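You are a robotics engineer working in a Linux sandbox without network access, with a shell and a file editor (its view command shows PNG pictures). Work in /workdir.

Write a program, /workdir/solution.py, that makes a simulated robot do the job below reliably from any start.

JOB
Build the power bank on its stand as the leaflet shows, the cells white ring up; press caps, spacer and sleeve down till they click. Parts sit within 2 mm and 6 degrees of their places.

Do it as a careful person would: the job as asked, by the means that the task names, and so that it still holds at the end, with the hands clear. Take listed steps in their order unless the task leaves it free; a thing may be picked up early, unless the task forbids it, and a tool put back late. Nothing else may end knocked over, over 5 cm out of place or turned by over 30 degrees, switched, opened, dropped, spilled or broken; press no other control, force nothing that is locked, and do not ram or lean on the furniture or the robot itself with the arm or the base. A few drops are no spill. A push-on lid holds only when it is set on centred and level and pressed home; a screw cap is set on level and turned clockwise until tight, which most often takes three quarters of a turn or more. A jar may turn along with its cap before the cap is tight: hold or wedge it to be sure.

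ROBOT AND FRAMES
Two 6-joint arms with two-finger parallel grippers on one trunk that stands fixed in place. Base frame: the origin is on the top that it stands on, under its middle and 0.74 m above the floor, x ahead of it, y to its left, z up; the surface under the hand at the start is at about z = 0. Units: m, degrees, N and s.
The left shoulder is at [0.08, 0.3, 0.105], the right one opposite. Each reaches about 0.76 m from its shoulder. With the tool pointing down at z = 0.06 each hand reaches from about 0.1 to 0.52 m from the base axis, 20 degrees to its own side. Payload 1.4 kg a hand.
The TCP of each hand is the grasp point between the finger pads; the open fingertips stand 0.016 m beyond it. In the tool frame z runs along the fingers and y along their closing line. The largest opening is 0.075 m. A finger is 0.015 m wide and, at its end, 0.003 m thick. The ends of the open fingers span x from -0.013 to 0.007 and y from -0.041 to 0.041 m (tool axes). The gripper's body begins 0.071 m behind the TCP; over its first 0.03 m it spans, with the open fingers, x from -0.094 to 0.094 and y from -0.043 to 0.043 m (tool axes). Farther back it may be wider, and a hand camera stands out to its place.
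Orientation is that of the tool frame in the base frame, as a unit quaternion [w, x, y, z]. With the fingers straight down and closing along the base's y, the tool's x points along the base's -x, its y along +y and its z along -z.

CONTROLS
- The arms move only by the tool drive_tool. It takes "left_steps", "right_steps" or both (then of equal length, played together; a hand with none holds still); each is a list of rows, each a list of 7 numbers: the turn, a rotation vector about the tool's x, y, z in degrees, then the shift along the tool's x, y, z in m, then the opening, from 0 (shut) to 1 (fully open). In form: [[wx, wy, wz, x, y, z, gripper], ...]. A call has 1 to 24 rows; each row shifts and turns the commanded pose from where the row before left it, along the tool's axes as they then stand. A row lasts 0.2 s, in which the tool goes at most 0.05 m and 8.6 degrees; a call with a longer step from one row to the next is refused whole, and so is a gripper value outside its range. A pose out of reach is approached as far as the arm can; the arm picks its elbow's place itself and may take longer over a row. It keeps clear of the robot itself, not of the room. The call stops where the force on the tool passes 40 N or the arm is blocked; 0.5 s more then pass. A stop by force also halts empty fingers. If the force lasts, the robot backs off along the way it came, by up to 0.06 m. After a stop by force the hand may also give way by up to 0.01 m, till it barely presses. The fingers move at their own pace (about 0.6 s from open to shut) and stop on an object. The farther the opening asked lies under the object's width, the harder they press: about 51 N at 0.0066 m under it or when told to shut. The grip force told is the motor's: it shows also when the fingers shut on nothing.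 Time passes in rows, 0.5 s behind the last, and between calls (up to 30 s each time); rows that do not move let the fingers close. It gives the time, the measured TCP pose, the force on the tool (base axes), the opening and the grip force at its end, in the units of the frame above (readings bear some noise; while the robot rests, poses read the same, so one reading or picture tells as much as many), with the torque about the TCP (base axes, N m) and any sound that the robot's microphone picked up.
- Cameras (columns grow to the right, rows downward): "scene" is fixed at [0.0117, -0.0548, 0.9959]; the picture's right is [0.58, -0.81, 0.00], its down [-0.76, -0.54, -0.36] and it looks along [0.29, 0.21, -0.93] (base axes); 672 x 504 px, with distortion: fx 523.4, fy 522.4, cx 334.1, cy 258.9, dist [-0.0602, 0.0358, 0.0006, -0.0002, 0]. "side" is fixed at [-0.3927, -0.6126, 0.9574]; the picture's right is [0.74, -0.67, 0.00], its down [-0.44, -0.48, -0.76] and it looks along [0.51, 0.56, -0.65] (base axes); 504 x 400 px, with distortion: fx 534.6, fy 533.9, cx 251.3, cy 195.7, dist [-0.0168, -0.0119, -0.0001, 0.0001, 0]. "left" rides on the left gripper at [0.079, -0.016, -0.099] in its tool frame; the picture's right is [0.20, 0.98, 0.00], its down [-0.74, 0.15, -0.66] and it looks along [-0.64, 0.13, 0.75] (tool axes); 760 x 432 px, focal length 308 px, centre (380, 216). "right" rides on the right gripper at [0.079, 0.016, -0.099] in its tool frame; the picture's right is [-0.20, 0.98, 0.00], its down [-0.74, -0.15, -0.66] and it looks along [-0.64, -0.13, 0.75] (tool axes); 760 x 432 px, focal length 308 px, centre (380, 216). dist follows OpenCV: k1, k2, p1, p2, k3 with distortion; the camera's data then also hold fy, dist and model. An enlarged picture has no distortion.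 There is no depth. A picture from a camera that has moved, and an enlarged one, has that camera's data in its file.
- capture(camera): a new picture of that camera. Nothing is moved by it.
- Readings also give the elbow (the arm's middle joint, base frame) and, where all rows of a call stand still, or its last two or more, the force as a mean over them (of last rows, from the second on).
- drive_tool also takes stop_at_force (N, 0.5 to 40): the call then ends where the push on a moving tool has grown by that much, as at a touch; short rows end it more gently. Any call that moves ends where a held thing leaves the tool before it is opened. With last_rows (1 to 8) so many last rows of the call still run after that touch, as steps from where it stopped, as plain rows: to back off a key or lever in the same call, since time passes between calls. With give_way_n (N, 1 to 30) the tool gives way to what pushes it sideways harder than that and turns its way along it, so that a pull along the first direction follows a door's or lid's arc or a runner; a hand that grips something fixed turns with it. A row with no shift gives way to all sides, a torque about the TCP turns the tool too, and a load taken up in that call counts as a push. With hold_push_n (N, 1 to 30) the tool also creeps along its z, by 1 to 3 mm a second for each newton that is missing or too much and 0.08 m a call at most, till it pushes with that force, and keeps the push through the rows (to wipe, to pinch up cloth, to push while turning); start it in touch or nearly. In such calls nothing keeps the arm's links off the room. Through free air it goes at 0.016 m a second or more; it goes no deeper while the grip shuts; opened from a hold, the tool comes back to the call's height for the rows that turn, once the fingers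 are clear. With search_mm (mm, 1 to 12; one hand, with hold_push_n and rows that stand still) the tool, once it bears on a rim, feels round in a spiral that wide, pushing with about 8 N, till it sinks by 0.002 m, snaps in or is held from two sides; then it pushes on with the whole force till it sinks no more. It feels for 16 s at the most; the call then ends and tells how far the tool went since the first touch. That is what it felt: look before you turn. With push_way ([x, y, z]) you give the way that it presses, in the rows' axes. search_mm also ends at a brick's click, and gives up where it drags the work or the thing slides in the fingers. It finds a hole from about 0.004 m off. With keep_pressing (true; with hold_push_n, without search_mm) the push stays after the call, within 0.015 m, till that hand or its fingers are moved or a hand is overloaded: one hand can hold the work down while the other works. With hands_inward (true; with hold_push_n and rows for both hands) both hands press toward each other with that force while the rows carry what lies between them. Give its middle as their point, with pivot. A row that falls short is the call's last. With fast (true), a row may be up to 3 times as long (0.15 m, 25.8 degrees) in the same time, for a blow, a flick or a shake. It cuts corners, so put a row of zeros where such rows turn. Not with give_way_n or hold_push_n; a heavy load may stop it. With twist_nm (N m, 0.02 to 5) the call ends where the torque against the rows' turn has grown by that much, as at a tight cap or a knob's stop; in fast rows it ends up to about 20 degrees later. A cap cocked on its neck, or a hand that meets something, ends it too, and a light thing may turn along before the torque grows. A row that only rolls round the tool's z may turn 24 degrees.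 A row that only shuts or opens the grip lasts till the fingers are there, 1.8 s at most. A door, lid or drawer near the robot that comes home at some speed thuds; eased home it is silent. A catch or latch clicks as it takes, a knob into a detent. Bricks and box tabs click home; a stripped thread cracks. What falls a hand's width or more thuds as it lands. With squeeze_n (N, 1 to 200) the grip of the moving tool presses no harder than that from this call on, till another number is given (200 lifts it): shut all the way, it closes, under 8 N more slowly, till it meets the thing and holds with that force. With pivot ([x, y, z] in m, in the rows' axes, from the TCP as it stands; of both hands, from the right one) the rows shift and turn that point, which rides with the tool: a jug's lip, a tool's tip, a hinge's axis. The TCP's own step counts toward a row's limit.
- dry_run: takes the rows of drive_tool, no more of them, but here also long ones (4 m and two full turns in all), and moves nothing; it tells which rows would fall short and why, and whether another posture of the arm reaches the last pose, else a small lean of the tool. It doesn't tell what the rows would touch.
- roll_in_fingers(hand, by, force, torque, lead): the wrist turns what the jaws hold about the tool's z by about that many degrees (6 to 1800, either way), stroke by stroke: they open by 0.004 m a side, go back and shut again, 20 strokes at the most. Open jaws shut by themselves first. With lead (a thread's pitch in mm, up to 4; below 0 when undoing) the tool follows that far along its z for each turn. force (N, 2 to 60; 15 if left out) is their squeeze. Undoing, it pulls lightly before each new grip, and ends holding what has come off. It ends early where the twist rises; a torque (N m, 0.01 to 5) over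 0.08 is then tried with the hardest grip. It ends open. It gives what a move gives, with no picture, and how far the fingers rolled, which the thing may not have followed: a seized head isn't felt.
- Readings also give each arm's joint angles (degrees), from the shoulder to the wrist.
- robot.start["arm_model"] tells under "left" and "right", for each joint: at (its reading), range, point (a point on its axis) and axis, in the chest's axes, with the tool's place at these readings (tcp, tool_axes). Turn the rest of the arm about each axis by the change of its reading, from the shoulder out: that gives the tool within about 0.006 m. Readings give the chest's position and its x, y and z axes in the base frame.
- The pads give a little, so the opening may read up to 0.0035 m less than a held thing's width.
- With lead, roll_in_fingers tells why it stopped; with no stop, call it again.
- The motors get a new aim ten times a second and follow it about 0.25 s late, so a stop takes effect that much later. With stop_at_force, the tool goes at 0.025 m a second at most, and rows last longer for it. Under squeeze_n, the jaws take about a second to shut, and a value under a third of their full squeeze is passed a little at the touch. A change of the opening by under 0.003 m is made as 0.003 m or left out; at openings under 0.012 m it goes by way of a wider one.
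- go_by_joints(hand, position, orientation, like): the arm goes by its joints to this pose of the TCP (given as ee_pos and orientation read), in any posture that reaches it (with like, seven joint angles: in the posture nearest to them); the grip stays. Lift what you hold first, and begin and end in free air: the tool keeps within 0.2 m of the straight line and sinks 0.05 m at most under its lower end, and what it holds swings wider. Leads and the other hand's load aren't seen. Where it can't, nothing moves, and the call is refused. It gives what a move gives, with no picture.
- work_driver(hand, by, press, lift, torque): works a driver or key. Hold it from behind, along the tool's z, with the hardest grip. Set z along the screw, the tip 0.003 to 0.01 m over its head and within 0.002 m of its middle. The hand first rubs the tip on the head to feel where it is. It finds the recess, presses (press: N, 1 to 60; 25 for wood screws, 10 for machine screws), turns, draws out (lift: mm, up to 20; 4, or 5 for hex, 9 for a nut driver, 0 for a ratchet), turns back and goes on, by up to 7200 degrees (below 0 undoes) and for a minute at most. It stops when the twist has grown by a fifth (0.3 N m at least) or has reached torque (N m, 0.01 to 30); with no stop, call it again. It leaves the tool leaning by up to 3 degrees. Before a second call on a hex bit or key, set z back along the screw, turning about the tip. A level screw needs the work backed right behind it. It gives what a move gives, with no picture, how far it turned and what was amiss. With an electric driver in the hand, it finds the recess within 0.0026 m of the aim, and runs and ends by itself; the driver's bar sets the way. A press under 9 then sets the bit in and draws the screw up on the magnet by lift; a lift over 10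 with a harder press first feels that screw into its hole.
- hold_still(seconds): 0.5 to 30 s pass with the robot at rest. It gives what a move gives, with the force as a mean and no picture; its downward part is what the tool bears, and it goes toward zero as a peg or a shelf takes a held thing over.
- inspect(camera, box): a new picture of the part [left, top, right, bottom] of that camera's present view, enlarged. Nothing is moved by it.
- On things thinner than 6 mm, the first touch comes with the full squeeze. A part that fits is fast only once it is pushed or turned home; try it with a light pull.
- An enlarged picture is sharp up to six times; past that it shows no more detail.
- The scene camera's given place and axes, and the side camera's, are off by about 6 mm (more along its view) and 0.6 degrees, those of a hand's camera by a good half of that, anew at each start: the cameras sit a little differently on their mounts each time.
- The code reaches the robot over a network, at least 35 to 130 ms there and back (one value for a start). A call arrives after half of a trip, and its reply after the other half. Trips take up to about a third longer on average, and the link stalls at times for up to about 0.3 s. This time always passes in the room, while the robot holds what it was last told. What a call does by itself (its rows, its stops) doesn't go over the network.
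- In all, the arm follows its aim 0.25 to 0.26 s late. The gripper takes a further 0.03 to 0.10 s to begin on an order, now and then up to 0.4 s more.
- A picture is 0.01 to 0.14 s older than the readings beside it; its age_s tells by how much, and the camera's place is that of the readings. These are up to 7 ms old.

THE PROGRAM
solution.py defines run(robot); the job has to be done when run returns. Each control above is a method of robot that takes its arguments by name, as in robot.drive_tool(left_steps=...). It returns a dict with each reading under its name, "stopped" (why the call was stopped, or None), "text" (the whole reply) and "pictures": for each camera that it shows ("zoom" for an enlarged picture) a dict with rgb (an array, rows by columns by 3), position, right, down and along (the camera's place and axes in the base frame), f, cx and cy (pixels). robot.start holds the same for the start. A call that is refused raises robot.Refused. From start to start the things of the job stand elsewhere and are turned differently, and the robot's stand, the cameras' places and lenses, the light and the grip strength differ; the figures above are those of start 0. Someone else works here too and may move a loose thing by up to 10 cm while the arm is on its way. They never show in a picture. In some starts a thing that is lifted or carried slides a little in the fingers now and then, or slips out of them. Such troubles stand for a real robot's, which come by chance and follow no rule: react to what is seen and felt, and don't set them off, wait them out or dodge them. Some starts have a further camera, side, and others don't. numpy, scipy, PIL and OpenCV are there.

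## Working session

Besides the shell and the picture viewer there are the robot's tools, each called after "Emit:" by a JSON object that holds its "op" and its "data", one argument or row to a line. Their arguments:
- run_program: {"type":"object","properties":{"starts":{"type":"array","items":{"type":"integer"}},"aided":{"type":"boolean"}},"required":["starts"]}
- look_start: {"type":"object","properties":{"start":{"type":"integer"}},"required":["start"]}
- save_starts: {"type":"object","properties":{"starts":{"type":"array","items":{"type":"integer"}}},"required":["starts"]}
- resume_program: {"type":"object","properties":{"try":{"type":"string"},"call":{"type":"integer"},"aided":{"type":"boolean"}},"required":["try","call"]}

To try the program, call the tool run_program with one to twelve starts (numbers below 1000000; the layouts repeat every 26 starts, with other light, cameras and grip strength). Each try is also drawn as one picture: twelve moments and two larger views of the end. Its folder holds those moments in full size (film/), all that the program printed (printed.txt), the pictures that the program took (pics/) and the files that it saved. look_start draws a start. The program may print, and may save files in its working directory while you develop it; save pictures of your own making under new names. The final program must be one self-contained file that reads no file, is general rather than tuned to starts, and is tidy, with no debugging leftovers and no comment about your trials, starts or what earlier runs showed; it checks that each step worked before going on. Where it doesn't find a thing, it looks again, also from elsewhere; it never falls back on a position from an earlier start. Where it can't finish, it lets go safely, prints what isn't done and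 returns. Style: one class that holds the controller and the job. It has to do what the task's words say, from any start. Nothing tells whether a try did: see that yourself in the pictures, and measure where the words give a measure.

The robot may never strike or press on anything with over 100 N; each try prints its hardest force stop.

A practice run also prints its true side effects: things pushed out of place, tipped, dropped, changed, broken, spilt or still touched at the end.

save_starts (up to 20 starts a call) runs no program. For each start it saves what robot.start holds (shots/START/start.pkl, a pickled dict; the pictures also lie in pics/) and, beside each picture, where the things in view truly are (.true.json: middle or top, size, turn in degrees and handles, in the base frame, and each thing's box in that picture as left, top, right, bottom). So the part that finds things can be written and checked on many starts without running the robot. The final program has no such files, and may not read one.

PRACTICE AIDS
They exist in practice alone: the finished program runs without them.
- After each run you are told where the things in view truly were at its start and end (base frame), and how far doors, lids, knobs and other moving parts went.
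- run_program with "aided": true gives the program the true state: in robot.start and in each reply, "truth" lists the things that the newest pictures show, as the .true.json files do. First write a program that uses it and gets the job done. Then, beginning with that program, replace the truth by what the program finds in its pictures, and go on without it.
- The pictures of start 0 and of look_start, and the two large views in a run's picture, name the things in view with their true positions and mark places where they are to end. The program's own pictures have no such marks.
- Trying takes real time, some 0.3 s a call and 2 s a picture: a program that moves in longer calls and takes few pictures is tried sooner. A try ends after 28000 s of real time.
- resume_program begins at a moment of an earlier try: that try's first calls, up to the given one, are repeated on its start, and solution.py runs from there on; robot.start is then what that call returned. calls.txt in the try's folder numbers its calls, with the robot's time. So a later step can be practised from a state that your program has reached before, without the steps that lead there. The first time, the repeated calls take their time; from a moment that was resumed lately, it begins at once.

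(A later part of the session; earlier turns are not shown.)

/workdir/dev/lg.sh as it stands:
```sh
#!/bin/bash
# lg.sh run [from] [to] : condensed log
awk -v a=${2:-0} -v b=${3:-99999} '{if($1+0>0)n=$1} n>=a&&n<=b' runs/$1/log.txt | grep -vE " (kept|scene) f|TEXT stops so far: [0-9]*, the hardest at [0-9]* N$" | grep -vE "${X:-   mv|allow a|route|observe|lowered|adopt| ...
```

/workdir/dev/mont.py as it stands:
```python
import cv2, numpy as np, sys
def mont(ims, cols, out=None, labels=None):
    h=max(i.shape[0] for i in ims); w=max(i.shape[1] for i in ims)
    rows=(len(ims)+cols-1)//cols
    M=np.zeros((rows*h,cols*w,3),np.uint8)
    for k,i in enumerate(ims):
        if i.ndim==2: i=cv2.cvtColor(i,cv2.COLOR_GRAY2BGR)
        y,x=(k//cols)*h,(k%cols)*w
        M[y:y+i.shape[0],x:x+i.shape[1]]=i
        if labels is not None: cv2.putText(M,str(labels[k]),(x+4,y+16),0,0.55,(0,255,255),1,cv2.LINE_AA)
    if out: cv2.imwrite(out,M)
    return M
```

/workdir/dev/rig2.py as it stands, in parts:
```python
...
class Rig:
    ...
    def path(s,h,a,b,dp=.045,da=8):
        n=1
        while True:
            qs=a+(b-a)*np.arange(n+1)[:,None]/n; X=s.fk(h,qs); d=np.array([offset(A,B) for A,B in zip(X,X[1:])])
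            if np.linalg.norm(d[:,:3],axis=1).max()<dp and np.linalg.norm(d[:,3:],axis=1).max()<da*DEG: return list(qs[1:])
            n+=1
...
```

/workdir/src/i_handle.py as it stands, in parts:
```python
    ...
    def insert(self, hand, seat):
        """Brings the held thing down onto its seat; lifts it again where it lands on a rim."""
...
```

Emit:
{"op": "run_program", "data": {
  "starts": [2,3,6,8],
  "aided": true
}}

```text
start 2: the program ran to its end; ended at 577 s after 364 calls; force stops 0; side effects: none; picture: runs/040_start2/film.png
truly, at the start (base frame, m): steel assembly stand middle [0.301, 0.261, 0.009], turned -92.0 degrees; copper contact plate middle [0.209, 0.465, 0.015], turned -84.0 degrees; purple round cell middle [0.212, -0.078, 0.033], turned 80.0 degrees; purple round cell middle [0.283, 0.053, 0.033], turned -93.0 degrees; purple round cell middle [0.141, 0.137, 0.033], turned -8.0 degrees; purple round cell middle [0.164, 0.002, 0.033], turned 98.0 degrees; purple round cell middle [0.126, 0.182, 0.033], turned -138.0 degrees; red cell bridge middle [0.193, 0.174, 0.008], turned -97.0 degrees; green charger board middle [0.32, 0.478, 0.018], turned -84.0 degrees; black foot cap middle [0.153, 0.459, 0.018], turned -84.0 degrees; white cell spacer middle [0.412, 0.278, 0.011], turned -64.0 degrees; blue metal sleeve middle [0.438, 0.111, 0.015], turned 113.0 degrees; grey top cap middle [0.141, 0.066, 0.004], turned 12.0 degrees; orange dust cap middle [0.531, -0.021, 0.005], turned 69.0 degrees; orange dust cap middle [0.18, 0.275, 0.005], turned 147.0 degrees; teal phone back middle [0.324, -0.29, 0.031], turned -90.0 degrees
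truly, at the end (base frame, m): steel assembly stand middle [0.301, 0.261, 0.009], turned -92.0 degrees; copper contact plate middle [0.226, 0.43, 0.012], turned -89.0 degrees; purple round cell middle [0.212, -0.078, 0.033], turned 80.0 degrees; purple round cell middle [0.283, 0.053, 0.033], turned -93.0 degrees; purple round cell middle [0.254, 0.112, 0.009], turned -59.0 degrees; purple round cell middle [0.192, 0.225, 0.009], turned 55.0 degrees; purple round cell middle [0.126, 0.182, 0.033], turned -138.0 degrees; red cell bridge middle [0.303, 0.214, 0.025], turned 32.0 degrees; green charger board middle [0.32, 0.477, 0.018], turned -84.0 degrees; black foot cap middle [0.192, 0.417, 0.01], turned -81.0 degrees; white cell spacer middle [0.348, 0.262, 0.023], turned -10.0 degrees; blue metal sleeve middle [0.438, 0.111, 0.015], turned 113.0 degrees; grey top cap middle [0.142, 0.063, 0.004], turned 12.0 degrees; orange dust cap middle [0.386, 0.209, 0.005], turned 84.0 degrees; orange dust cap middle [0.18, 0.275, 0.005], turned 147.0 degrees; teal phone back middle [0.324, -0.29, 0.031], turned -90.0 degrees

start 3: the program ran to its end; ended at 718 s after 383 calls; force stops 1, the hardest at 40 N; side effects: none; picture: runs/040_start3/film.png
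truly, at the start (base frame, m): steel assembly stand middle [0.344, 0.017, 0.009], turned 171.0 degrees; copper contact plate middle [0.31, 0.269, 0.015], turned -64.0 degrees; purple round cell middle [0.209, -0.342, 0.033], turned 149.0 degrees; purple round cell middle [0.22, -0.251, 0.033], turned -8.0 degrees; purple round cell middle [0.238, -0.086, 0.033], turned 64.0 degrees; purple round cell middle [0.517, -0.208, 0.033], turned 88.0 degrees; purple round cell middle [0.46, -0.06, 0.033], turned 162.0 degrees; red cell bridge middle [0.254, 0.128, 0.008], turned 10.0 degrees; green charger board middle [0.41, 0.319, 0.018], turned -64.0 degrees; black foot cap middle [0.259, 0.244, 0.018], turned -64.0 degrees; white cell spacer middle [0.114, 0.006, 0.011], turned 109.0 degrees; blue metal sleeve middle [0.421, -0.2, 0.043], turned -84.0 degrees; grey top cap middle [0.128, -0.16, 0.004], turned -98.0 degrees; orange dust cap middle [0.408, -0.288, 0.005], turned 164.0 degrees; orange dust cap middle [0.235, 0.036, 0.005], turned -135.0 degrees; long parts board middle [0.335, 0.282, 0.007], turned -64.0 degrees
truly, at the end (base frame, m): steel assembly stand middle [0.344, 0.017, 0.009], turned 171.0 degrees; copper contact plate middle [0.392, 0.135, 0.002], turned 36.0 degrees; purple round cell middle [0.209, -0.342, 0.033], turned 149.0 degrees; purple round cell middle [0.134, -0.058, 0.009], turned -4.0 degrees; purple round cell middle [0.271, -0.076, 0.033], turned 137.0 degrees; purple round cell middle [0.517, -0.208, 0.033], turned 88.0 degrees; purple round cell middle [0.46, -0.06, 0.033], turned 162.0 degrees; red cell bridge middle [0.264, 0.109, 0.008], turned 12.0 degrees; green charger board middle [0.358, 0.089, 0.005], turned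 22.0 degrees; black foot cap middle [0.235, 0.237, 0.005], turned -62.0 degrees; white cell spacer middle [0.158, 0.003, 0.011], turned 114.0 degrees; blue metal sleeve middle [0.288, 0.116, 0.028], turned -78.0 degrees; grey top cap middle [0.128, -0.16, 0.004], turned -98.0 degrees; orange dust cap middle [0.408, -0.289, 0.005], turned 165.0 degrees; orange dust cap middle [0.299, 0.074, 0.005], turned -45.0 degrees; long parts board middle [0.351, 0.289, 0.007], turned -64.0 degrees

start 6: the program ran to its end; ended at 512 s after 302 calls; force stops 0; side effects: none; picture: runs/040_start6/film.png
truly, at the start (base frame, m): steel assembly stand middle [0.152, 0.047, 0.009], turned -100.0 degrees; copper contact plate middle [0.221, 0.375, 0.015], turned -111.0 degrees; purple round cell middle [0.408, -0.216, 0.033], turned -64.0 degrees; purple round cell middle [0.172, 0.18, 0.033], turned 27.0 degrees; purple round cell middle [0.311, 0.065, 0.033], turned 11.0 degrees; purple round cell middle [0.445, 0.039, 0.033], turned -39.0 degrees; purple round cell middle [0.435, 0.179, 0.033], turned 121.0 degrees; red cell bridge middle [0.249, 0.29, 0.013], turned -104.0 degrees; green charger board middle [0.325, 0.335, 0.018], turned -111.0 degrees; black foot cap middle [0.169, 0.395, 0.018], turned -111.0 degrees; white cell spacer middle [0.404, 0.132, 0.011], turned -174.0 degrees; blue metal sleeve middle [0.448, -0.114, 0.015], turned 77.0 degrees; grey top cap middle [0.13, -0.125, 0.004], turned 173.0 degrees; orange dust cap middle [0.142, -0.066, 0.005], turned 106.0 degrees; orange dust cap middle [0.294, 0.007, 0.005], turned 112.0 degrees; teal phone back middle [0.324, -0.39, 0.031], turned -90.0 degrees
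truly, at the end (base frame, m): steel assembly stand middle [0.152, 0.047, 0.009], turned -100.0 degrees; copper contact plate middle [0.253, 0.093, 0.002], turned 106.0 degrees; purple round cell middle [0.408, -0.216, 0.033], turned -64.0 degrees; purple round cell middle [0.17, 0.18, 0.033], turned 17.0 degrees; purple round cell middle [0.298, 0.126, 0.009], turned 179.0 degrees; purple round cell middle [0.445, 0.039, 0.033], turned -39.0 degrees; purple round cell middle [0.435, 0.179, 0.033], turned 121.0 degrees; red cell bridge middle [0.216, 0.214, 0.008], turned -120.0 degrees; green charger board middle [0.275, 0.087, 0.006], turned 101.0 degrees; black foot cap middle [0.169, 0.395, 0.018], turned -111.0 degrees; white cell spacer middle [0.404, 0.132, 0.011], turned -174.0 degrees; blue metal sleeve middle [0.448, -0.114, 0.015], turned 77.0 degrees; grey top cap middle [0.118, -0.035, 0.01], turned 169.0 degrees; orange dust cap middle [0.252, -0.087, 0.005], turned -64.0 degrees; orange dust cap middle [0.292, 0.017, 0.005], turned 101.0 degrees; new socket board middle [0.289, -0.255, 0.015], turned -90.0 degrees

start 8: the program crashed; ended at 483 s after 324 calls; force stops 0; side effects: bench pens pencil5 was pushed out of place; bench pens pencil2 was pushed out of place; power bank leaflet is still touched; picture: runs/040_start8/film.png
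truly, at the start (base frame, m): steel assembly stand middle [0.333, 0.049, 0.009], turned -94.0 degrees; copper contact plate middle [0.297, 0.247, 0.015], turned -95.0 degrees; purple round cell middle [-0.005, -0.161, 0.033], turned -149.0 degrees; purple round cell middle [0.153, -0.16, 0.033], turned -177.0 degrees; purple round cell middle [0.276, -0.065, 0.033], turned 93.0 degrees; purple round cell middle [0.141, 0.006, 0.033], turned 80.0 degrees; purple round cell middle [0.446, -0.124, 0.033], turned 169.0 degrees; red cell bridge middle [0.361, 0.216, 0.013], turned 78.0 degrees; green charger board middle [0.409, 0.238, 0.018], turned -95.0 degrees; black foot cap middle [0.241, 0.252, 0.018], turned -95.0 degrees; white cell spacer middle [0.442, -0.025, 0.011], turned -117.0 degrees; blue metal sleeve middle [0.193, -0.277, 0.015], turned 87.0 degrees; grey top cap middle [0.294, -0.188, 0.004], turned -88.0 degrees; orange dust cap middle [0.216, 0.065, 0.005], turned 85.0 degrees; orange dust cap middle [0.182, 0.052, 0.005], turned -18.0 degrees; long parts board middle [0.325, 0.245, 0.007], turned -95.0 degrees
truly, at the end (base frame, m): steel assembly stand middle [0.333, 0.049, 0.009], turned -94.0 degrees; copper contact plate middle [0.394, 0.045, 0.002], turned 84.0 degrees; purple round cell middle [-0.005, -0.161, 0.033], turned -149.0 degrees; purple round cell middle [0.153, -0.16, 0.033], turned -177.0 degrees; purple round cell middle [0.402, -0.094, 0.009], turned -144.0 degrees; purple round cell middle [0.141, 0.006, 0.033], turned 78.0 degrees; purple round cell middle [0.446, -0.124, 0.033], turned 169.0 degrees; red cell bridge middle [0.356, 0.216, 0.013], turned 77.0 degrees; green charger board middle [0.439, 0.066, 0.006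], turned -101.0 degrees; black foot cap middle [0.255, 0.244, 0.015], turned -95.0 degrees; white cell spacer middle [0.468, -0.033, 0.011], turned -74.0 degrees; blue metal sleeve middle [0.193, -0.277, 0.015], turned 87.0 degrees; grey top cap middle [0.31, -0.185, 0.004], turned -84.0 degrees; orange dust cap middle [0.418, -0.004, 0.005], turned 137.0 degrees; orange dust cap middle [0.241, 0.033, 0.005], turned -3.0 degrees; red parts bin middle [0.596, 0.334, 0.063], turned -90.0 degrees
Traceback (most recent call last):
  File "solution.py", line 9, in run
    leg=min((b.plan(t) for t in things),key=lambda l:l.cost); b.note('plan',leg); t=leg.thing; t.done=1
  File "solution.py", line 9, in <genexpr>
    leg=min((b.plan(t) for t in things),key=lambda l:l.cost); b.note('plan',leg); t=leg.thing; t.done=1
             ~~~~~~^^^
  File "ALL", line 1559, in plan
    spots, relays = self.relays(thing, part.grips, picks.min(1), direct)
                    ~~~~~~~~~~~^^^^^^^^^^^^^^^^^^^^^^^^^^^^^^^^^^^^^^^^^
  File "ALL", line 1572, in relays
    rests += [turn(EZ, a * DEG) @ thing.part.rests[1] for a in range(0, 360, 30)]
                                  ~~~~~~~~~~~~~~~~^^^
IndexError: list index out of range
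```

```bash
cd /workdir; for s in 2 3; do echo == $s; grep -E "INJECT|LOST|rough|identify|IDENT|TRUTH|TROUBLE|PLAN|width|TEXT" runs/040_start$s/log.txt | grep -v "injected drop" | grep -v "stops so far: [0-9]*, the hardest at [0-9]* N$" | cut -c1-150; done
```

```text
== 2
36 PLAN dust cap [195 266 0] left cross lean 10 z 21 cost 2.9 seat -26/-1
   TEXT left hand out of reach, approached as far as the arm can: row 15 (row 15: the arm would meet the robot's body; short by 0.004 m and 2.0 degree
TROUBLE the left arm was stopped: out of reach
38 PLAN cell [150 129 0] left  lean 0 z 66 cost 0.0 seat 42/1
46 width cell 17.50
   TEXT heard: thud
49 INJECT ['move', 'travel'] 26 44 1
49 LOST cell [299 251 150]
63 rough cell [319 223 23] 0.28
   TRUTH cell [306 238 27] z [0.015, 0.038] yaw 89.0 tilt 90 | est [320 223 27] yaw -94 tilt 86
73 identify cell [(0.99, 0.1), (0.99, -0.1)]
73 IDENT True
   TRUTH cell [306 238 27] z [0.015, 0.038] yaw 89.0 tilt 90 | est [320 223 26] yaw -93 tilt 90
73 PLAN cell [287 225 27] left  lean 90 z 56 cost 19.1 spot [288 116 9]
80 width cell 17.30
   TRUTH cell [254 112 9] z [-0.003, 0.022] yaw -59.0 tilt 90 | est [263 98 9] yaw 30 tilt 90
89 PLAN plate [231 455 13] left  lean 0 z 15 cost 0.0 seat 0/1
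98 width plate 20.70
100 INJECT ['move', 'travel'] 4 10 0
100 LOST plate [269 314 56]
114 rough plate [250 421 9] 0.14
   TRUTH plate [226 430 12] z [0.005, 0.018] yaw -89.0 tilt 30 | est [248 418 11] yaw -91 tilt 31
123 identify plate [(1.0, 0.9), (1.0, -0.9), (1.0, 0.9), (1.0, -0.9)]
123 IDENT True
   TRUTH plate [226 430 12] z [0.005, 0.018] yaw -89.0 tilt 30 | est [247 419 10] yaw -91 tilt 149
123 PLAN plate [248 419 12] right  lean -30 z 15 cost 5525.7 seat 0/-1
123 PLAN board [344 464 13] left  lean 0 z 15 cost 0.0 seat 0/-1
130 width board 18.40
132 INJECT ['move', 'travel'] 3 49 0
132 LOST board [345 455 41]
146 rough board [338 459 25] 0.43
   TRUTH board [320 477 18] z [0.013, 0.023] yaw -84.0 tilt 0 | est [342 465 16] yaw 94 tilt 2
156 identify board [(0.84, 1.0), (0.95, -1.0), (0.84, 1.0), (0.93, -1.0), (0.84, 0.9), (0.92, -0.9)]
156 IDENT True
   TRUTH board [320 477 18] z [0.013, 0.023] yaw -84.0 tilt 0 | est [343 464 13] yaw 94 tilt 179
156 PLAN board [343 464 18] left  lean -30 z 15 cost 5616.7 seat 0/1
156 PLAN dust cap [536 -44 0] left cross lean 40 z 20 cost 12.4 seat -26/-1
173 width dust cap 18.90
   TEXT heard: thud
175 INJECT ['move', 'travel'] 18 20 1
175 LOST dust cap [385 214 155]
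188 rough dust cap [398 191 11] 0.24
   TRUTH dust cap [386 209 5] z [0.0, 0.009] yaw 84.0 tilt 0 | est [401 191 5] yaw -96 tilt 45
196 identify dust cap [(0.75, 0.7), (0.53, -0.7), (0.56, 0.6), (0.5, -0.6), (0.35, 0.5), (0.26, -0.5)]
196 IDENT True
   TRUTH dust cap [386 209 5] z [0.0, 0.009] yaw 84.0 tilt 0 | est [401 192 5] yaw -97 tilt 26
196 PLAN bridge [205 164 0] left  lean 0 z 20 cost 0.0 seat 0/1
204 width bridge 25.30
   TEXT heard: thud
207 INJECT ['move', 'travel'] 32 56 1
207 LOST bridge [320 208 198]
220 rough bridge [319 200 15] 0.34
   TRUTH bridge [303 215 25] z [0.018, 0.033] yaw 29.0 tilt 0 | est [316 200 24] yaw 27 tilt 8
228 identify bridge [(1.0, 1.0), (0.99, -1.0)]
228 IDENT True
   TRUTH bridge [303 215 25] z [0.018, 0.033] yaw 29.0 tilt 0 | est [317 201 23] yaw 28 tilt 1
228 PLAN top cap [149 57 -0] left  lean 0 z 20 cost 1.0 seat 0/-1
235 width top cap 29.00
237 INJECT ['move', 'travel'] 5 23 0
237 LOST top cap [180 60 66]
251 rough top cap [147 53 7] 0.40
   TRUTH top cap [142 63 4] z [0.0, 0.007] yaw 12.0 tilt 0 | est [150 55 6] yaw 10 tilt 7
259 identify top cap [(0.89, 1.0), (0.99, -1.0)]
259 IDENT True
   TRUTH top cap [142 63 4] z [0.0, 0.007] yaw 12.0 tilt 0 | est [150 54 7] yaw 10 tilt 176
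259 PLAN foot cap [177 448 13] left  lean 0 z 19 cost 0.1 seat 0/1
268 width foot cap 28.50
270 INJECT ['move', 'travel'] 5 10 0
270 LOST foot cap [255 292 55]
283 rough foot cap [218 340 13] 0.28
   TRUTH foot cap [192 417 10] z [0.005, 0.015] yaw -81.0 tilt 0 | est [215 401 11] yaw 100 tilt 25
291 identify foot cap [(0.5, 0.9), (0.52, -0.9), (0.45, 1.0), (0.42, -1.0), (0.65, 1.0), (0.64, -1.0)]
291 IDENT True
   TRUTH foot cap [192 417 10] z [0.005, 0.015] yaw -81.0 tilt 0 | est [214 403 12] yaw 97 tilt 2
291 PLAN cell [170 -8 0] left  lean 0 z 66 cost 0.0 seat 42/1
298 width cell 17.50
300 INJECT ['move', 'travel'] 12 18 0
300 LOST cell [270 265 108]
314 rough cell [206 211 12] 0.28
   TRUTH cell [192 225 9] z [0.0, 0.018] yaw 55.0 tilt 90 | est [208 213 10] yaw -127 tilt 90
324 identify cell [(0.98, 0.0), (0.95, -0.0), (0.09, 1.0), (0.29, -1.0)]
324 IDENT True
   TRUTH cell [192 225 9] z [0.0, 0.018] yaw 55.0 tilt 90 | est [206 214 9] yaw -128 tilt 89
324 PLAN cell [232 195 9] left  lean -100 z 54 cost 27.9 spot [200 158 9]
   TEXT left hand out of reach, approached as far as the arm can: row 5 (row 5: the arm would meet the robot's body; short by 0.003 m and 0.0 degrees)
TROUBLE2 the left arm was stopped: out of reach
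330 PLAN spacer [429 259 0] left  lean 0 z 26 cost 0.1 seat 0/1
340 width spacer 21.60
343 INJECT ['move', 'travel'] 19 42 0
343 LOST spacer [323 257 89]
356 rough spacer [350 245 32] 0.31
   TRUTH spacer [348 262 23] z [0.0, 0.047] yaw -10.0 tilt 14 | est [354 248 21] yaw -11 tilt 37
364 identify spacer [(0.36, 0.8), (0.34, 0.6), (0.61, -0.8), (0.58, -0.6), (0.42, 0.6), (0.26, 0.7), (0.69, -0.6), (0.69, -0.7), (0.69, 0.9), (0.43, 0
364 IDENT True
   TRUTH spacer [348 262 23] z [0.0, 0.047] yaw -10.0 tilt 14 | est [364 246 23] yaw -13 tilt 165
== 3
36 PLAN dust cap [231 34 -0] left  lean 10 z 21 cost 0.6 seat 26/-1
44 width dust cap 11.20
   TEXT heard: thud
46 INJECT ['move', 'travel'] 22 33 1
46 LOST dust cap [306 75 127]
60 rough dust cap [293 70 3] 0.46
   TRUTH dust cap [299 74 5] z [0.0, 0.009] yaw -45.0 tilt 0 | est [295 71 5] yaw -50 tilt 22
69 identify dust cap [(0.85, 0.9), (0.52, -0.9), (0.25, 0.7), (0.18, -0.7)]
69 IDENT True
   TRUTH dust cap [299 74 5] z [0.0, 0.009] yaw -45.0 tilt 0 | est [295 72 4] yaw -47 tilt 20
69 PLAN cell [231 -89 -0] right  lean -10 z 66 cost 0.7 seat 42/1
80 width cell 17.50
82 INJECT ['move', 'travel'] 5 6 0
82 LOST cell [288 -43 112]
96 rough cell [313 -57 19] 0.29
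   TRUTH cell [322 -54 9] z [-0.002, 0.021] yaw -44.0 tilt 90 | est [315 -58 10] yaw -23 tilt 93
102 identify cell [(0.89, -0.0), (0.91, 0.0), (0.88, -0.1), (0.86, 0.1), (0.89, 0.0), (0.88, -0.0)]
102 IDENT True
   TRUTH cell [322 -54 9] z [-0.002, 0.021] yaw -44.0 tilt 90 | est [316 -58 9] yaw -43 tilt 90
102 PLAN cell [293 -81 9] right  lean 100 z 54 cost 17.2 spot [214 -82 9]
115 width cell 15.00
   TEXT stopped in row 4 (right hand): the held thing left the tool; the commanded pose is now the measured one
116 LOST cell [314 -50 25]
TROUBLE2 the right arm was stopped: stopped in row 4 (right hand): the held thing left the tool; the commanded pose is now the measured one
116 PLAN plate [308 266 13] left  lean 0 z 15 cost 0.3 seat 0/-1
126 width plate 20.60
128 INJECT ['move', 'travel'] 7 15 0
128 LOST plate [345 149 61]
142 rough plate [328 222 9] 0.78
   TRUTH plate [330 223 13] z [0.0, 0.026] yaw -52.0 tilt 13 | est [327 221 12] yaw -54 tilt 14
149 identify plate [(0.96, 1.0), (0.92, -1.0), (0.96, 1.0), (0.94, -1.0)]
149 IDENT True
   TRUTH plate [330 223 13] z [0.0, 0.026] yaw -52.0 tilt 13 | est [328 221 13] yaw -53 tilt 13
149 PLAN plate [328 221 11] left  lean 10 z 16 cost 0.6 seat 0/-1
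157 width plate 20.60
   TRUTH plate [383 134 2] z [0.0, 0.003] yaw 31.0 tilt 0 | est [380 130 2] yaw 30 tilt 0
166 PLAN board [409 315 13] left  lean 10 z 15 cost 0.8 seat 0/-1
173 width board 18.20
   TEXT heard: thud
175 INJECT ['move', 'travel'] 13 15 1
175 LOST board [351 79 136]
189 rough board [363 100 5] 0.32
   TRUTH board [362 99 6] z [0.0, 0.012] yaw 13.0 tilt 6 | est [363 98 3] yaw 13 tilt 10
195 identify board [(0.59, 1.0), (0.67, -1.0), (0.84, 1.0), (0.85, -1.0), (0.31, 1.0), (0.61, -1.0)]
195 IDENT True
   TRUTH board [362 99 6] z [0.0, 0.012] yaw 13.0 tilt 6 | est [358 96 -3] yaw 13 tilt 173
195 PLAN board [358 96 2] right  lean -30 z 15 cost 6797.3 seat 0/1
195 PLAN dust cap [400 -294 0] right cross lean 20 z 21 cost 4.9 seat 26/-1
207 width dust cap 21.30
   TEXT heard: thud
210 INJECT ['move', 'travel'] 23 26 0
210 LOST dust cap [325 81 149]
223 LOST sleeve [413 -205 43]
223 rough sleeve [277 132 20] 0.56
   TRUTH sleeve [279 136 28] z [0.01, 0.046] yaw -78.0 tilt 94 | est [275 134 24] yaw -81 tilt 94
231 identify sleeve [(0.92, -0.1), (0.6, 0.1), (0.03, -0.2), (0.04, 0.2), (0.23, -0.0), (0.9, 0.0)]
231 IDENT True
   TRUTH sleeve [279 136 28] z [0.01, 0.046] yaw -78.0 tilt 94 | est [275 134 27] yaw -79 tilt 94
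231 rough dust cap [397 -294 7] 0.18
   TRUTH dust cap [408 -289 5] z [0.0, 0.009] yaw 165.0 tilt 0 | est [399 -293 5] yaw -13 tilt 20
240 identify dust cap [(1.0, 0.9), (0.69, -0.9)]
240 IDENT True
   TRUTH dust cap [408 -289 5] z [0.0, 0.009] yaw 165.0 tilt 0 | est [400 -292 3] yaw -16 tilt 2
240 PLAN bridge [250 126 0] left  lean 40 z 18 cost 26.9 seat 0/-1
266 width bridge 0.00
TROUBLE the bridge was not gripped well
268 PLAN top cap [120 -162 0] left  lean 20 z 20 cost 3.1 seat 0/-1
   TEXT stopped in row 6 (left hand): the force on the tool passed its limit at 40 N (the readings are from after the stop); the commanded pose is now
TROUBLE the left arm was stopped: stopped in row 6 (left hand): the force on the tool passed its limit at 40 N (the readings are from after the stop);
269 PLAN foot cap [257 242 13] left  lean 0 z 19 cost 0.5 seat 0/-1
293 width foot cap 0.00
TROUBLE the foot cap was not gripped well
295 PLAN cell [211 -254 0] right  lean -10 z 66 cost 0.9 seat 42/1
303 width cell 17.50
306 INJECT ['move', 'travel'] 28 40 0
306 LOST cell [293 -89 101]
320 LOST foot cap [257 243 18]
320 rough foot cap [233 235 5] 0.34
   TRUTH foot cap [235 237 5] z [0.0, 0.01] yaw -62.0 tilt 0 | est [235 234 4] yaw -62 tilt 2
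329 identify foot cap [(0.57, 1.0), (0.46, -1.0), (0.8, 1.0), (0.83, -1.0), (0.61, 1.0), (0.54, -1.0)]
329 IDENT True
   TRUTH foot cap [235 237 5] z [0.0, 0.01] yaw -62.0 tilt 0 | est [240 219 15] yaw 119 tilt 167
329 rough cell [314 -59 11] 0.28
   TRUTH cell [322 -55 9] z [-0.003, 0.022] yaw -43.0 tilt 90 | est [315 -59 11] yaw 133 tilt 92
337 identify cell [(0.87, -0.0), (0.84, 0.0), (0.89, -0.0), (0.84, 0.0), (0.25, -0.2), (0.19, 0.2)]
337 IDENT True
   TRUTH cell [322 -55 9] z [-0.003, 0.022] yaw -43.0 tilt 90 | est [315 -59 9] yaw -43 tilt 90
337 PLAN cell [337 -36 9] right  lean -50 z 62 cost 8.8 seat 42/1
343 width cell 17.10
   TRUTH cell [271 -76 33] z [0.0, 0.065] yaw 137.0 tilt 180 | est [266 -79 33] yaw -180 tilt 0
352 PLAN spacer [109 5 0] left  lean 0 z 26 cost 0.3 seat 0/-1
361 width spacer 21.70
363 INJECT ['move', 'travel'] 7 22 0
363 LOST spacer [222 7 67]
376 rough spacer [150 3 16] 0.29
   TRUTH spacer [158 3 11] z [0.0, 0.022] yaw 114.0 tilt 0 | est [151 3 17] yaw 115 tilt 36
383 identify spacer [(0.37, 0.8), (0.3, 0.6), (0.65, -0.8), (0.6, -0.6), (0.61, 0.9), (0.46, 0.3), (0.74, -0.9), (0.58, -0.3)]
383 IDENT True
   TRUTH spacer [158 3 11] z [0.0, 0.022] yaw 114.0 tilt 0 | est [151 1 12] yaw -67 tilt 180
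```

```bash
cd /workdir; X='allow' W=150 dev/lg.sh 040_start3 195 210 | grep -v identify; X='allow' W=150 dev/lg.sh 040_start3 266 282;  python3 dev/show.py 040_start3 200,202 "cols=2,gamma=.7,lines=True"
```

```text
195 IDENT True
   TRUTH board [362 99 6] z [0.0, 0.012] yaw 13.0 tilt 6 | est [358 96 -3] yaw 13 tilt 173
195 PLAN board [358 96 2] right  lean -30 z 15 cost 6797.3 seat 0/1
195 PLAN dust cap [400 -294 0] right cross lean 20 z 21 cost 4.9 seat 26/-1
195 route left 0.0 [-36 26 -10 0 -8 13 0 -8 13]
196    mv l 14 t317 d [36.4 -33.7 22.4 6.6 -14.7 95.6] miss [0.10 -0.82 0.56 -0.14 0.00 -0.20] F [1.0 -0.7 0.7]
196 route right 0.0 [-60 -8 13 -2 13 12 -2 13 12]
198    mv r 28 t324 d [57.8 21.1 -1.1 -25.0 20.2 -73.7] miss [-0.00 2.40 -0.16 -0.61 0.05 0.15] F [-1.9 -0.2 -0.2]
199 observe dust cap right f307 OK m0.81 s1.00 [-1.8 0.6 -2.3 -0.0 0.4 2.4]
199 observe dust cap right f307 OK m0.81 s1.00 [-1.8 0.8 -2.5 0.1 0.2 2.5]
200    mv r 4 t325 d [0.1 -0.2 4.8 -5.0 0.2 -2.4] miss [-0.02 0.12 -0.15 0.53 -0.08 -0.24] F [2.2 -0.6 0.3]
201 observe dust cap right f1230 OK m0.77 s1.00 [-0.5 -0.4 0.5 0.2 -0.1 0.2]
202    mv r 6 t327 d [-0.1 0.8 2.7 -4.1 0.2 -0.1] miss [-0.12 0.85 -0.33 0.91 -0.08 -0.44] F [-0.8 -1.2 6.5]
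202 lowered [2.80 2.69 2.72 -1.28 0.42 0.16]
203    mv r 4 t329 d [0.1 -1.5 -0.8 0.8 0.1 0.4] miss [0.18 0.07 0.32 -0.43 0.02 0.17] F [-0.3 -0.1 -1.5]
204    mv r 6 t331 d [-0.2 0.5 0.8 -1.3 -0.0 -0.2] miss [-0.12 0.66 0.08 -0.17 -0.07 -0.23] F [0.1 0.4 3.2]
204 lowered [2.34 0.30 3.37 -0.46 0.21 0.06]
205    mv r 13 t334 d [0.0 -0.7 0.0 0.0 0.0 0.0] miss [0.20 0.62 0.00 0.00 0.00 0.10] F [-1.2 0.0 1.1]
205 lowered [1.06 0.56 3.25 -0.44 0.19 -0.06]
206    mv r 13 t337 d [0.0 -0.6 0.0 0.0 0.0 0.0] miss [0.00 0.12 0.00 0.00 0.00 0.00] F [-1.2 0.3 -0.4]
206 lowered [-0.06 -0.17 0.72 0.02 0.06 -0.22]
207 width dust cap 21.30
208    mv r 6 t342 d [0.0 -1.8 -3.7 5.5 0.0 0.0] miss [0.10 0.30 0.49 -0.09 -0.00 0.00] F [0.6 -0.1 -2.5]
208 route right 0.0 [-2 13 -4 55 40 -49 55 40 -49]
   TEXT heard: thud
210 INJECT ['move', 'travel'] 23 26 0
210 LOST dust cap [325 81 149]
210    mv r 26 t348 d [56.5 25.3 -65.1 25.9 -10.9 50.8] miss [-0.01 -0.00 -0.43 0.42 -0.28 -0.14] F [-1.4 -1.3 -1.0]
TROUBLE injected drop
210 route right 0.0 [55 40 -50 0 -8 13 0 -8 13]
266 width bridge 0.00
268    mv l 6 t488 d [0.0 -2.6 -4.8 7.4 0.0 0.0] miss [0.70 -0.13 1.20 3.53 -6.80 0.10] F [0.6 0.5 5.9]
TROUBLE the bridge was not gripped well
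268 PLAN top cap [120 -162 0] left  lean 20 z 20 cost 3.1 seat 0/-1
268 route left 0.0 [-58 -15 46 -81 35 -18 -81 35 -18]
   TEXT stopped in row 6 (left hand): the force on the tool passed its limit at 40 N (the readings are from after the stop); the commanded pose is now
269    mv l 24 t490 d [-23.5 49.3 -64.0 14.3 -41.9 78.5] miss [23.22 -46.55 60.15 -10.51 38.10 -76.78] F [0.0 0.2 4.5]
TROUBLE the left arm was stopped: stopped in row 6 (left hand): the force on the tool passed its limit at 40 N (the readings are from after the stop);
269 PLAN foot cap [257 242 13] left  lean 0 z 19 cost 0.5 seat 0/-1
269 route right 0.0 [-0 -9 13 -60 -5 3 -60 -8 13]
270    mv r 16 t494 d [-59.7 0.6 -0.4 -0.4 0.3 -0.3] miss [1.00 0.48 -0.14 -0.04 -0.10 0.20] F [0.4 -0.5 1.2]
270 route left 0.0 [-58 -13 37 -24 -6 31 -24 -6 31]
271    mv l 21 t499 d [34.4 5.7 -11.1 21.6 -32.3 100.6] miss [1.05 4.62 3.40 7.03 -10.72 -0.96] F [-2.3 0.6 -0.5]
272 observe foot cap left f307 OK m1.00 s0.55 [-3.1 -0.7 -3.6 -0.4 0.5 0.2]
273    mv l 14 t503 d [-0.7 -2.8 1.7 -13.3 10.7 1.1] miss [0.08 1.61 4.06 6.14 -9.05 -0.11] F [2.7 0.0 0.2]
274 observe foot cap left f564 OK m0.95 s0.47 [0.7 -0.2 0.1 0.2 0.2 -0.1]
275    mv l 15 t507 d [-0.4 -1.5 -4.2 -6.1 9.2 -0.1] miss [-0.02 3.03 2.79 5.62 -8.21 -0.10] F [0.4 -2.0 4.2]
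276    mv l 15 t511 d [0.0 -3.0 -2.8 -5.6 8.2 0.1] miss [-0.23 0.84 0.88 3.21 -7.23 -0.10] F [-0.2 -3.7 10.1]
277    mv l 14 t514 d [0.2 -0.8 -0.9 -3.2 7.2 0.1] miss [0.56 1.44 1.88 3.21 -5.83 0.30] F [-0.2 -1.0 0.2]
278    mv l 10 t517 d [-0.6 0.1 1.3 -8.0 5.8 -0.3] miss [-0.15 1.05 0.57 6.91 -6.63 -0.59] F [-0.8 -2.1 6.7]
278 lowered [12.81 -37.22 0.70 10.54 2.30 -0.92]
279    mv l 9 t519 d [0.1 -1.8 -1.9 -4.9 6.6 0.6] miss [0.25 0.16 1.97 4.40 -5.93 -0.29] F [-1.4 -0.3 0.6]
280    mv l 20 t524 d [-0.3 0.5 -0.7 -6.4 5.9 0.3] miss [-0.25 0.85 0.57 5.41 -6.93 -0.09] F [-4.4 -0.6 3.0]
280 lowered [7.12 -33.61 2.00 9.69 0.77 -0.24]
281    mv l 8 t526 d [0.2 -1.6 -1.9 -3.4 6.9 0.1] miss [0.05 0.26 1.37 2.80 -4.83 -0.29] F [-1.4 -0.5 -1.2]
282    mv l 15 t530 d [-0.1 0.4 -0.1 -4.8 4.8 0.3] miss [-0.05 1.05 0.27 4.01 -5.63 0.01] F [-2.1 -4.2 8.4]
282 lowered [4.39 -25.44 2.89 7.73 0.44 -0.19]Traceback (most recent call last):
  File "/workdir/dev/show.py", line 25, in <module>
    a=sys.argv; show(a[1],[int(x) for x in a[2].split(',')],**eval('dict(%s)'%(a[3] if len(a)>3 else '')))
                ~~~~^^^^^^^^^^^^^^^^^^^^^^^^^^^^^^^^^^^^^^^^^^^^^^^^^^^^^^^^^^^^^^^^^^^^^^^^^^^^^^^^^^^^^^
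  File "/workdir/dev/show.py", line 16, in show
    L=[o for o in O if o['n']==n and o['kind'] in MODELS]; v=oview(L[0]); L=[o for o in L if o['id']==L[0]['id']]
                                                                   ~^^^
IndexError: list index out of range
```

```bash
cd /workdir; python3 - <<'E'
import cv2,sys,glob
sys.path.insert(0,'dev')
from mont import mont
d='runs/040_start3/pics/'
print(sorted(glob.glob(d+'2[0-9]*png'))[:3])
E
python3 dev/show.py 040_start3 199,201,272,274 "cols=2,gamma=.7,lines=True"; ls runs/040_start3/film
```

```text
['runs/040_start3/pics/206_zoom.png', 'runs/040_start3/pics/207_zoom.png', 'runs/040_start3/pics/208_scene.png']
00_0s.png
01_49s.png
02_73s.png
03_112s.png
04_159s.png
05_203s.png
06_278s.png
07_334s.png
08_443s.png
09_592s.png
10_662s.png
11_718s.png
```

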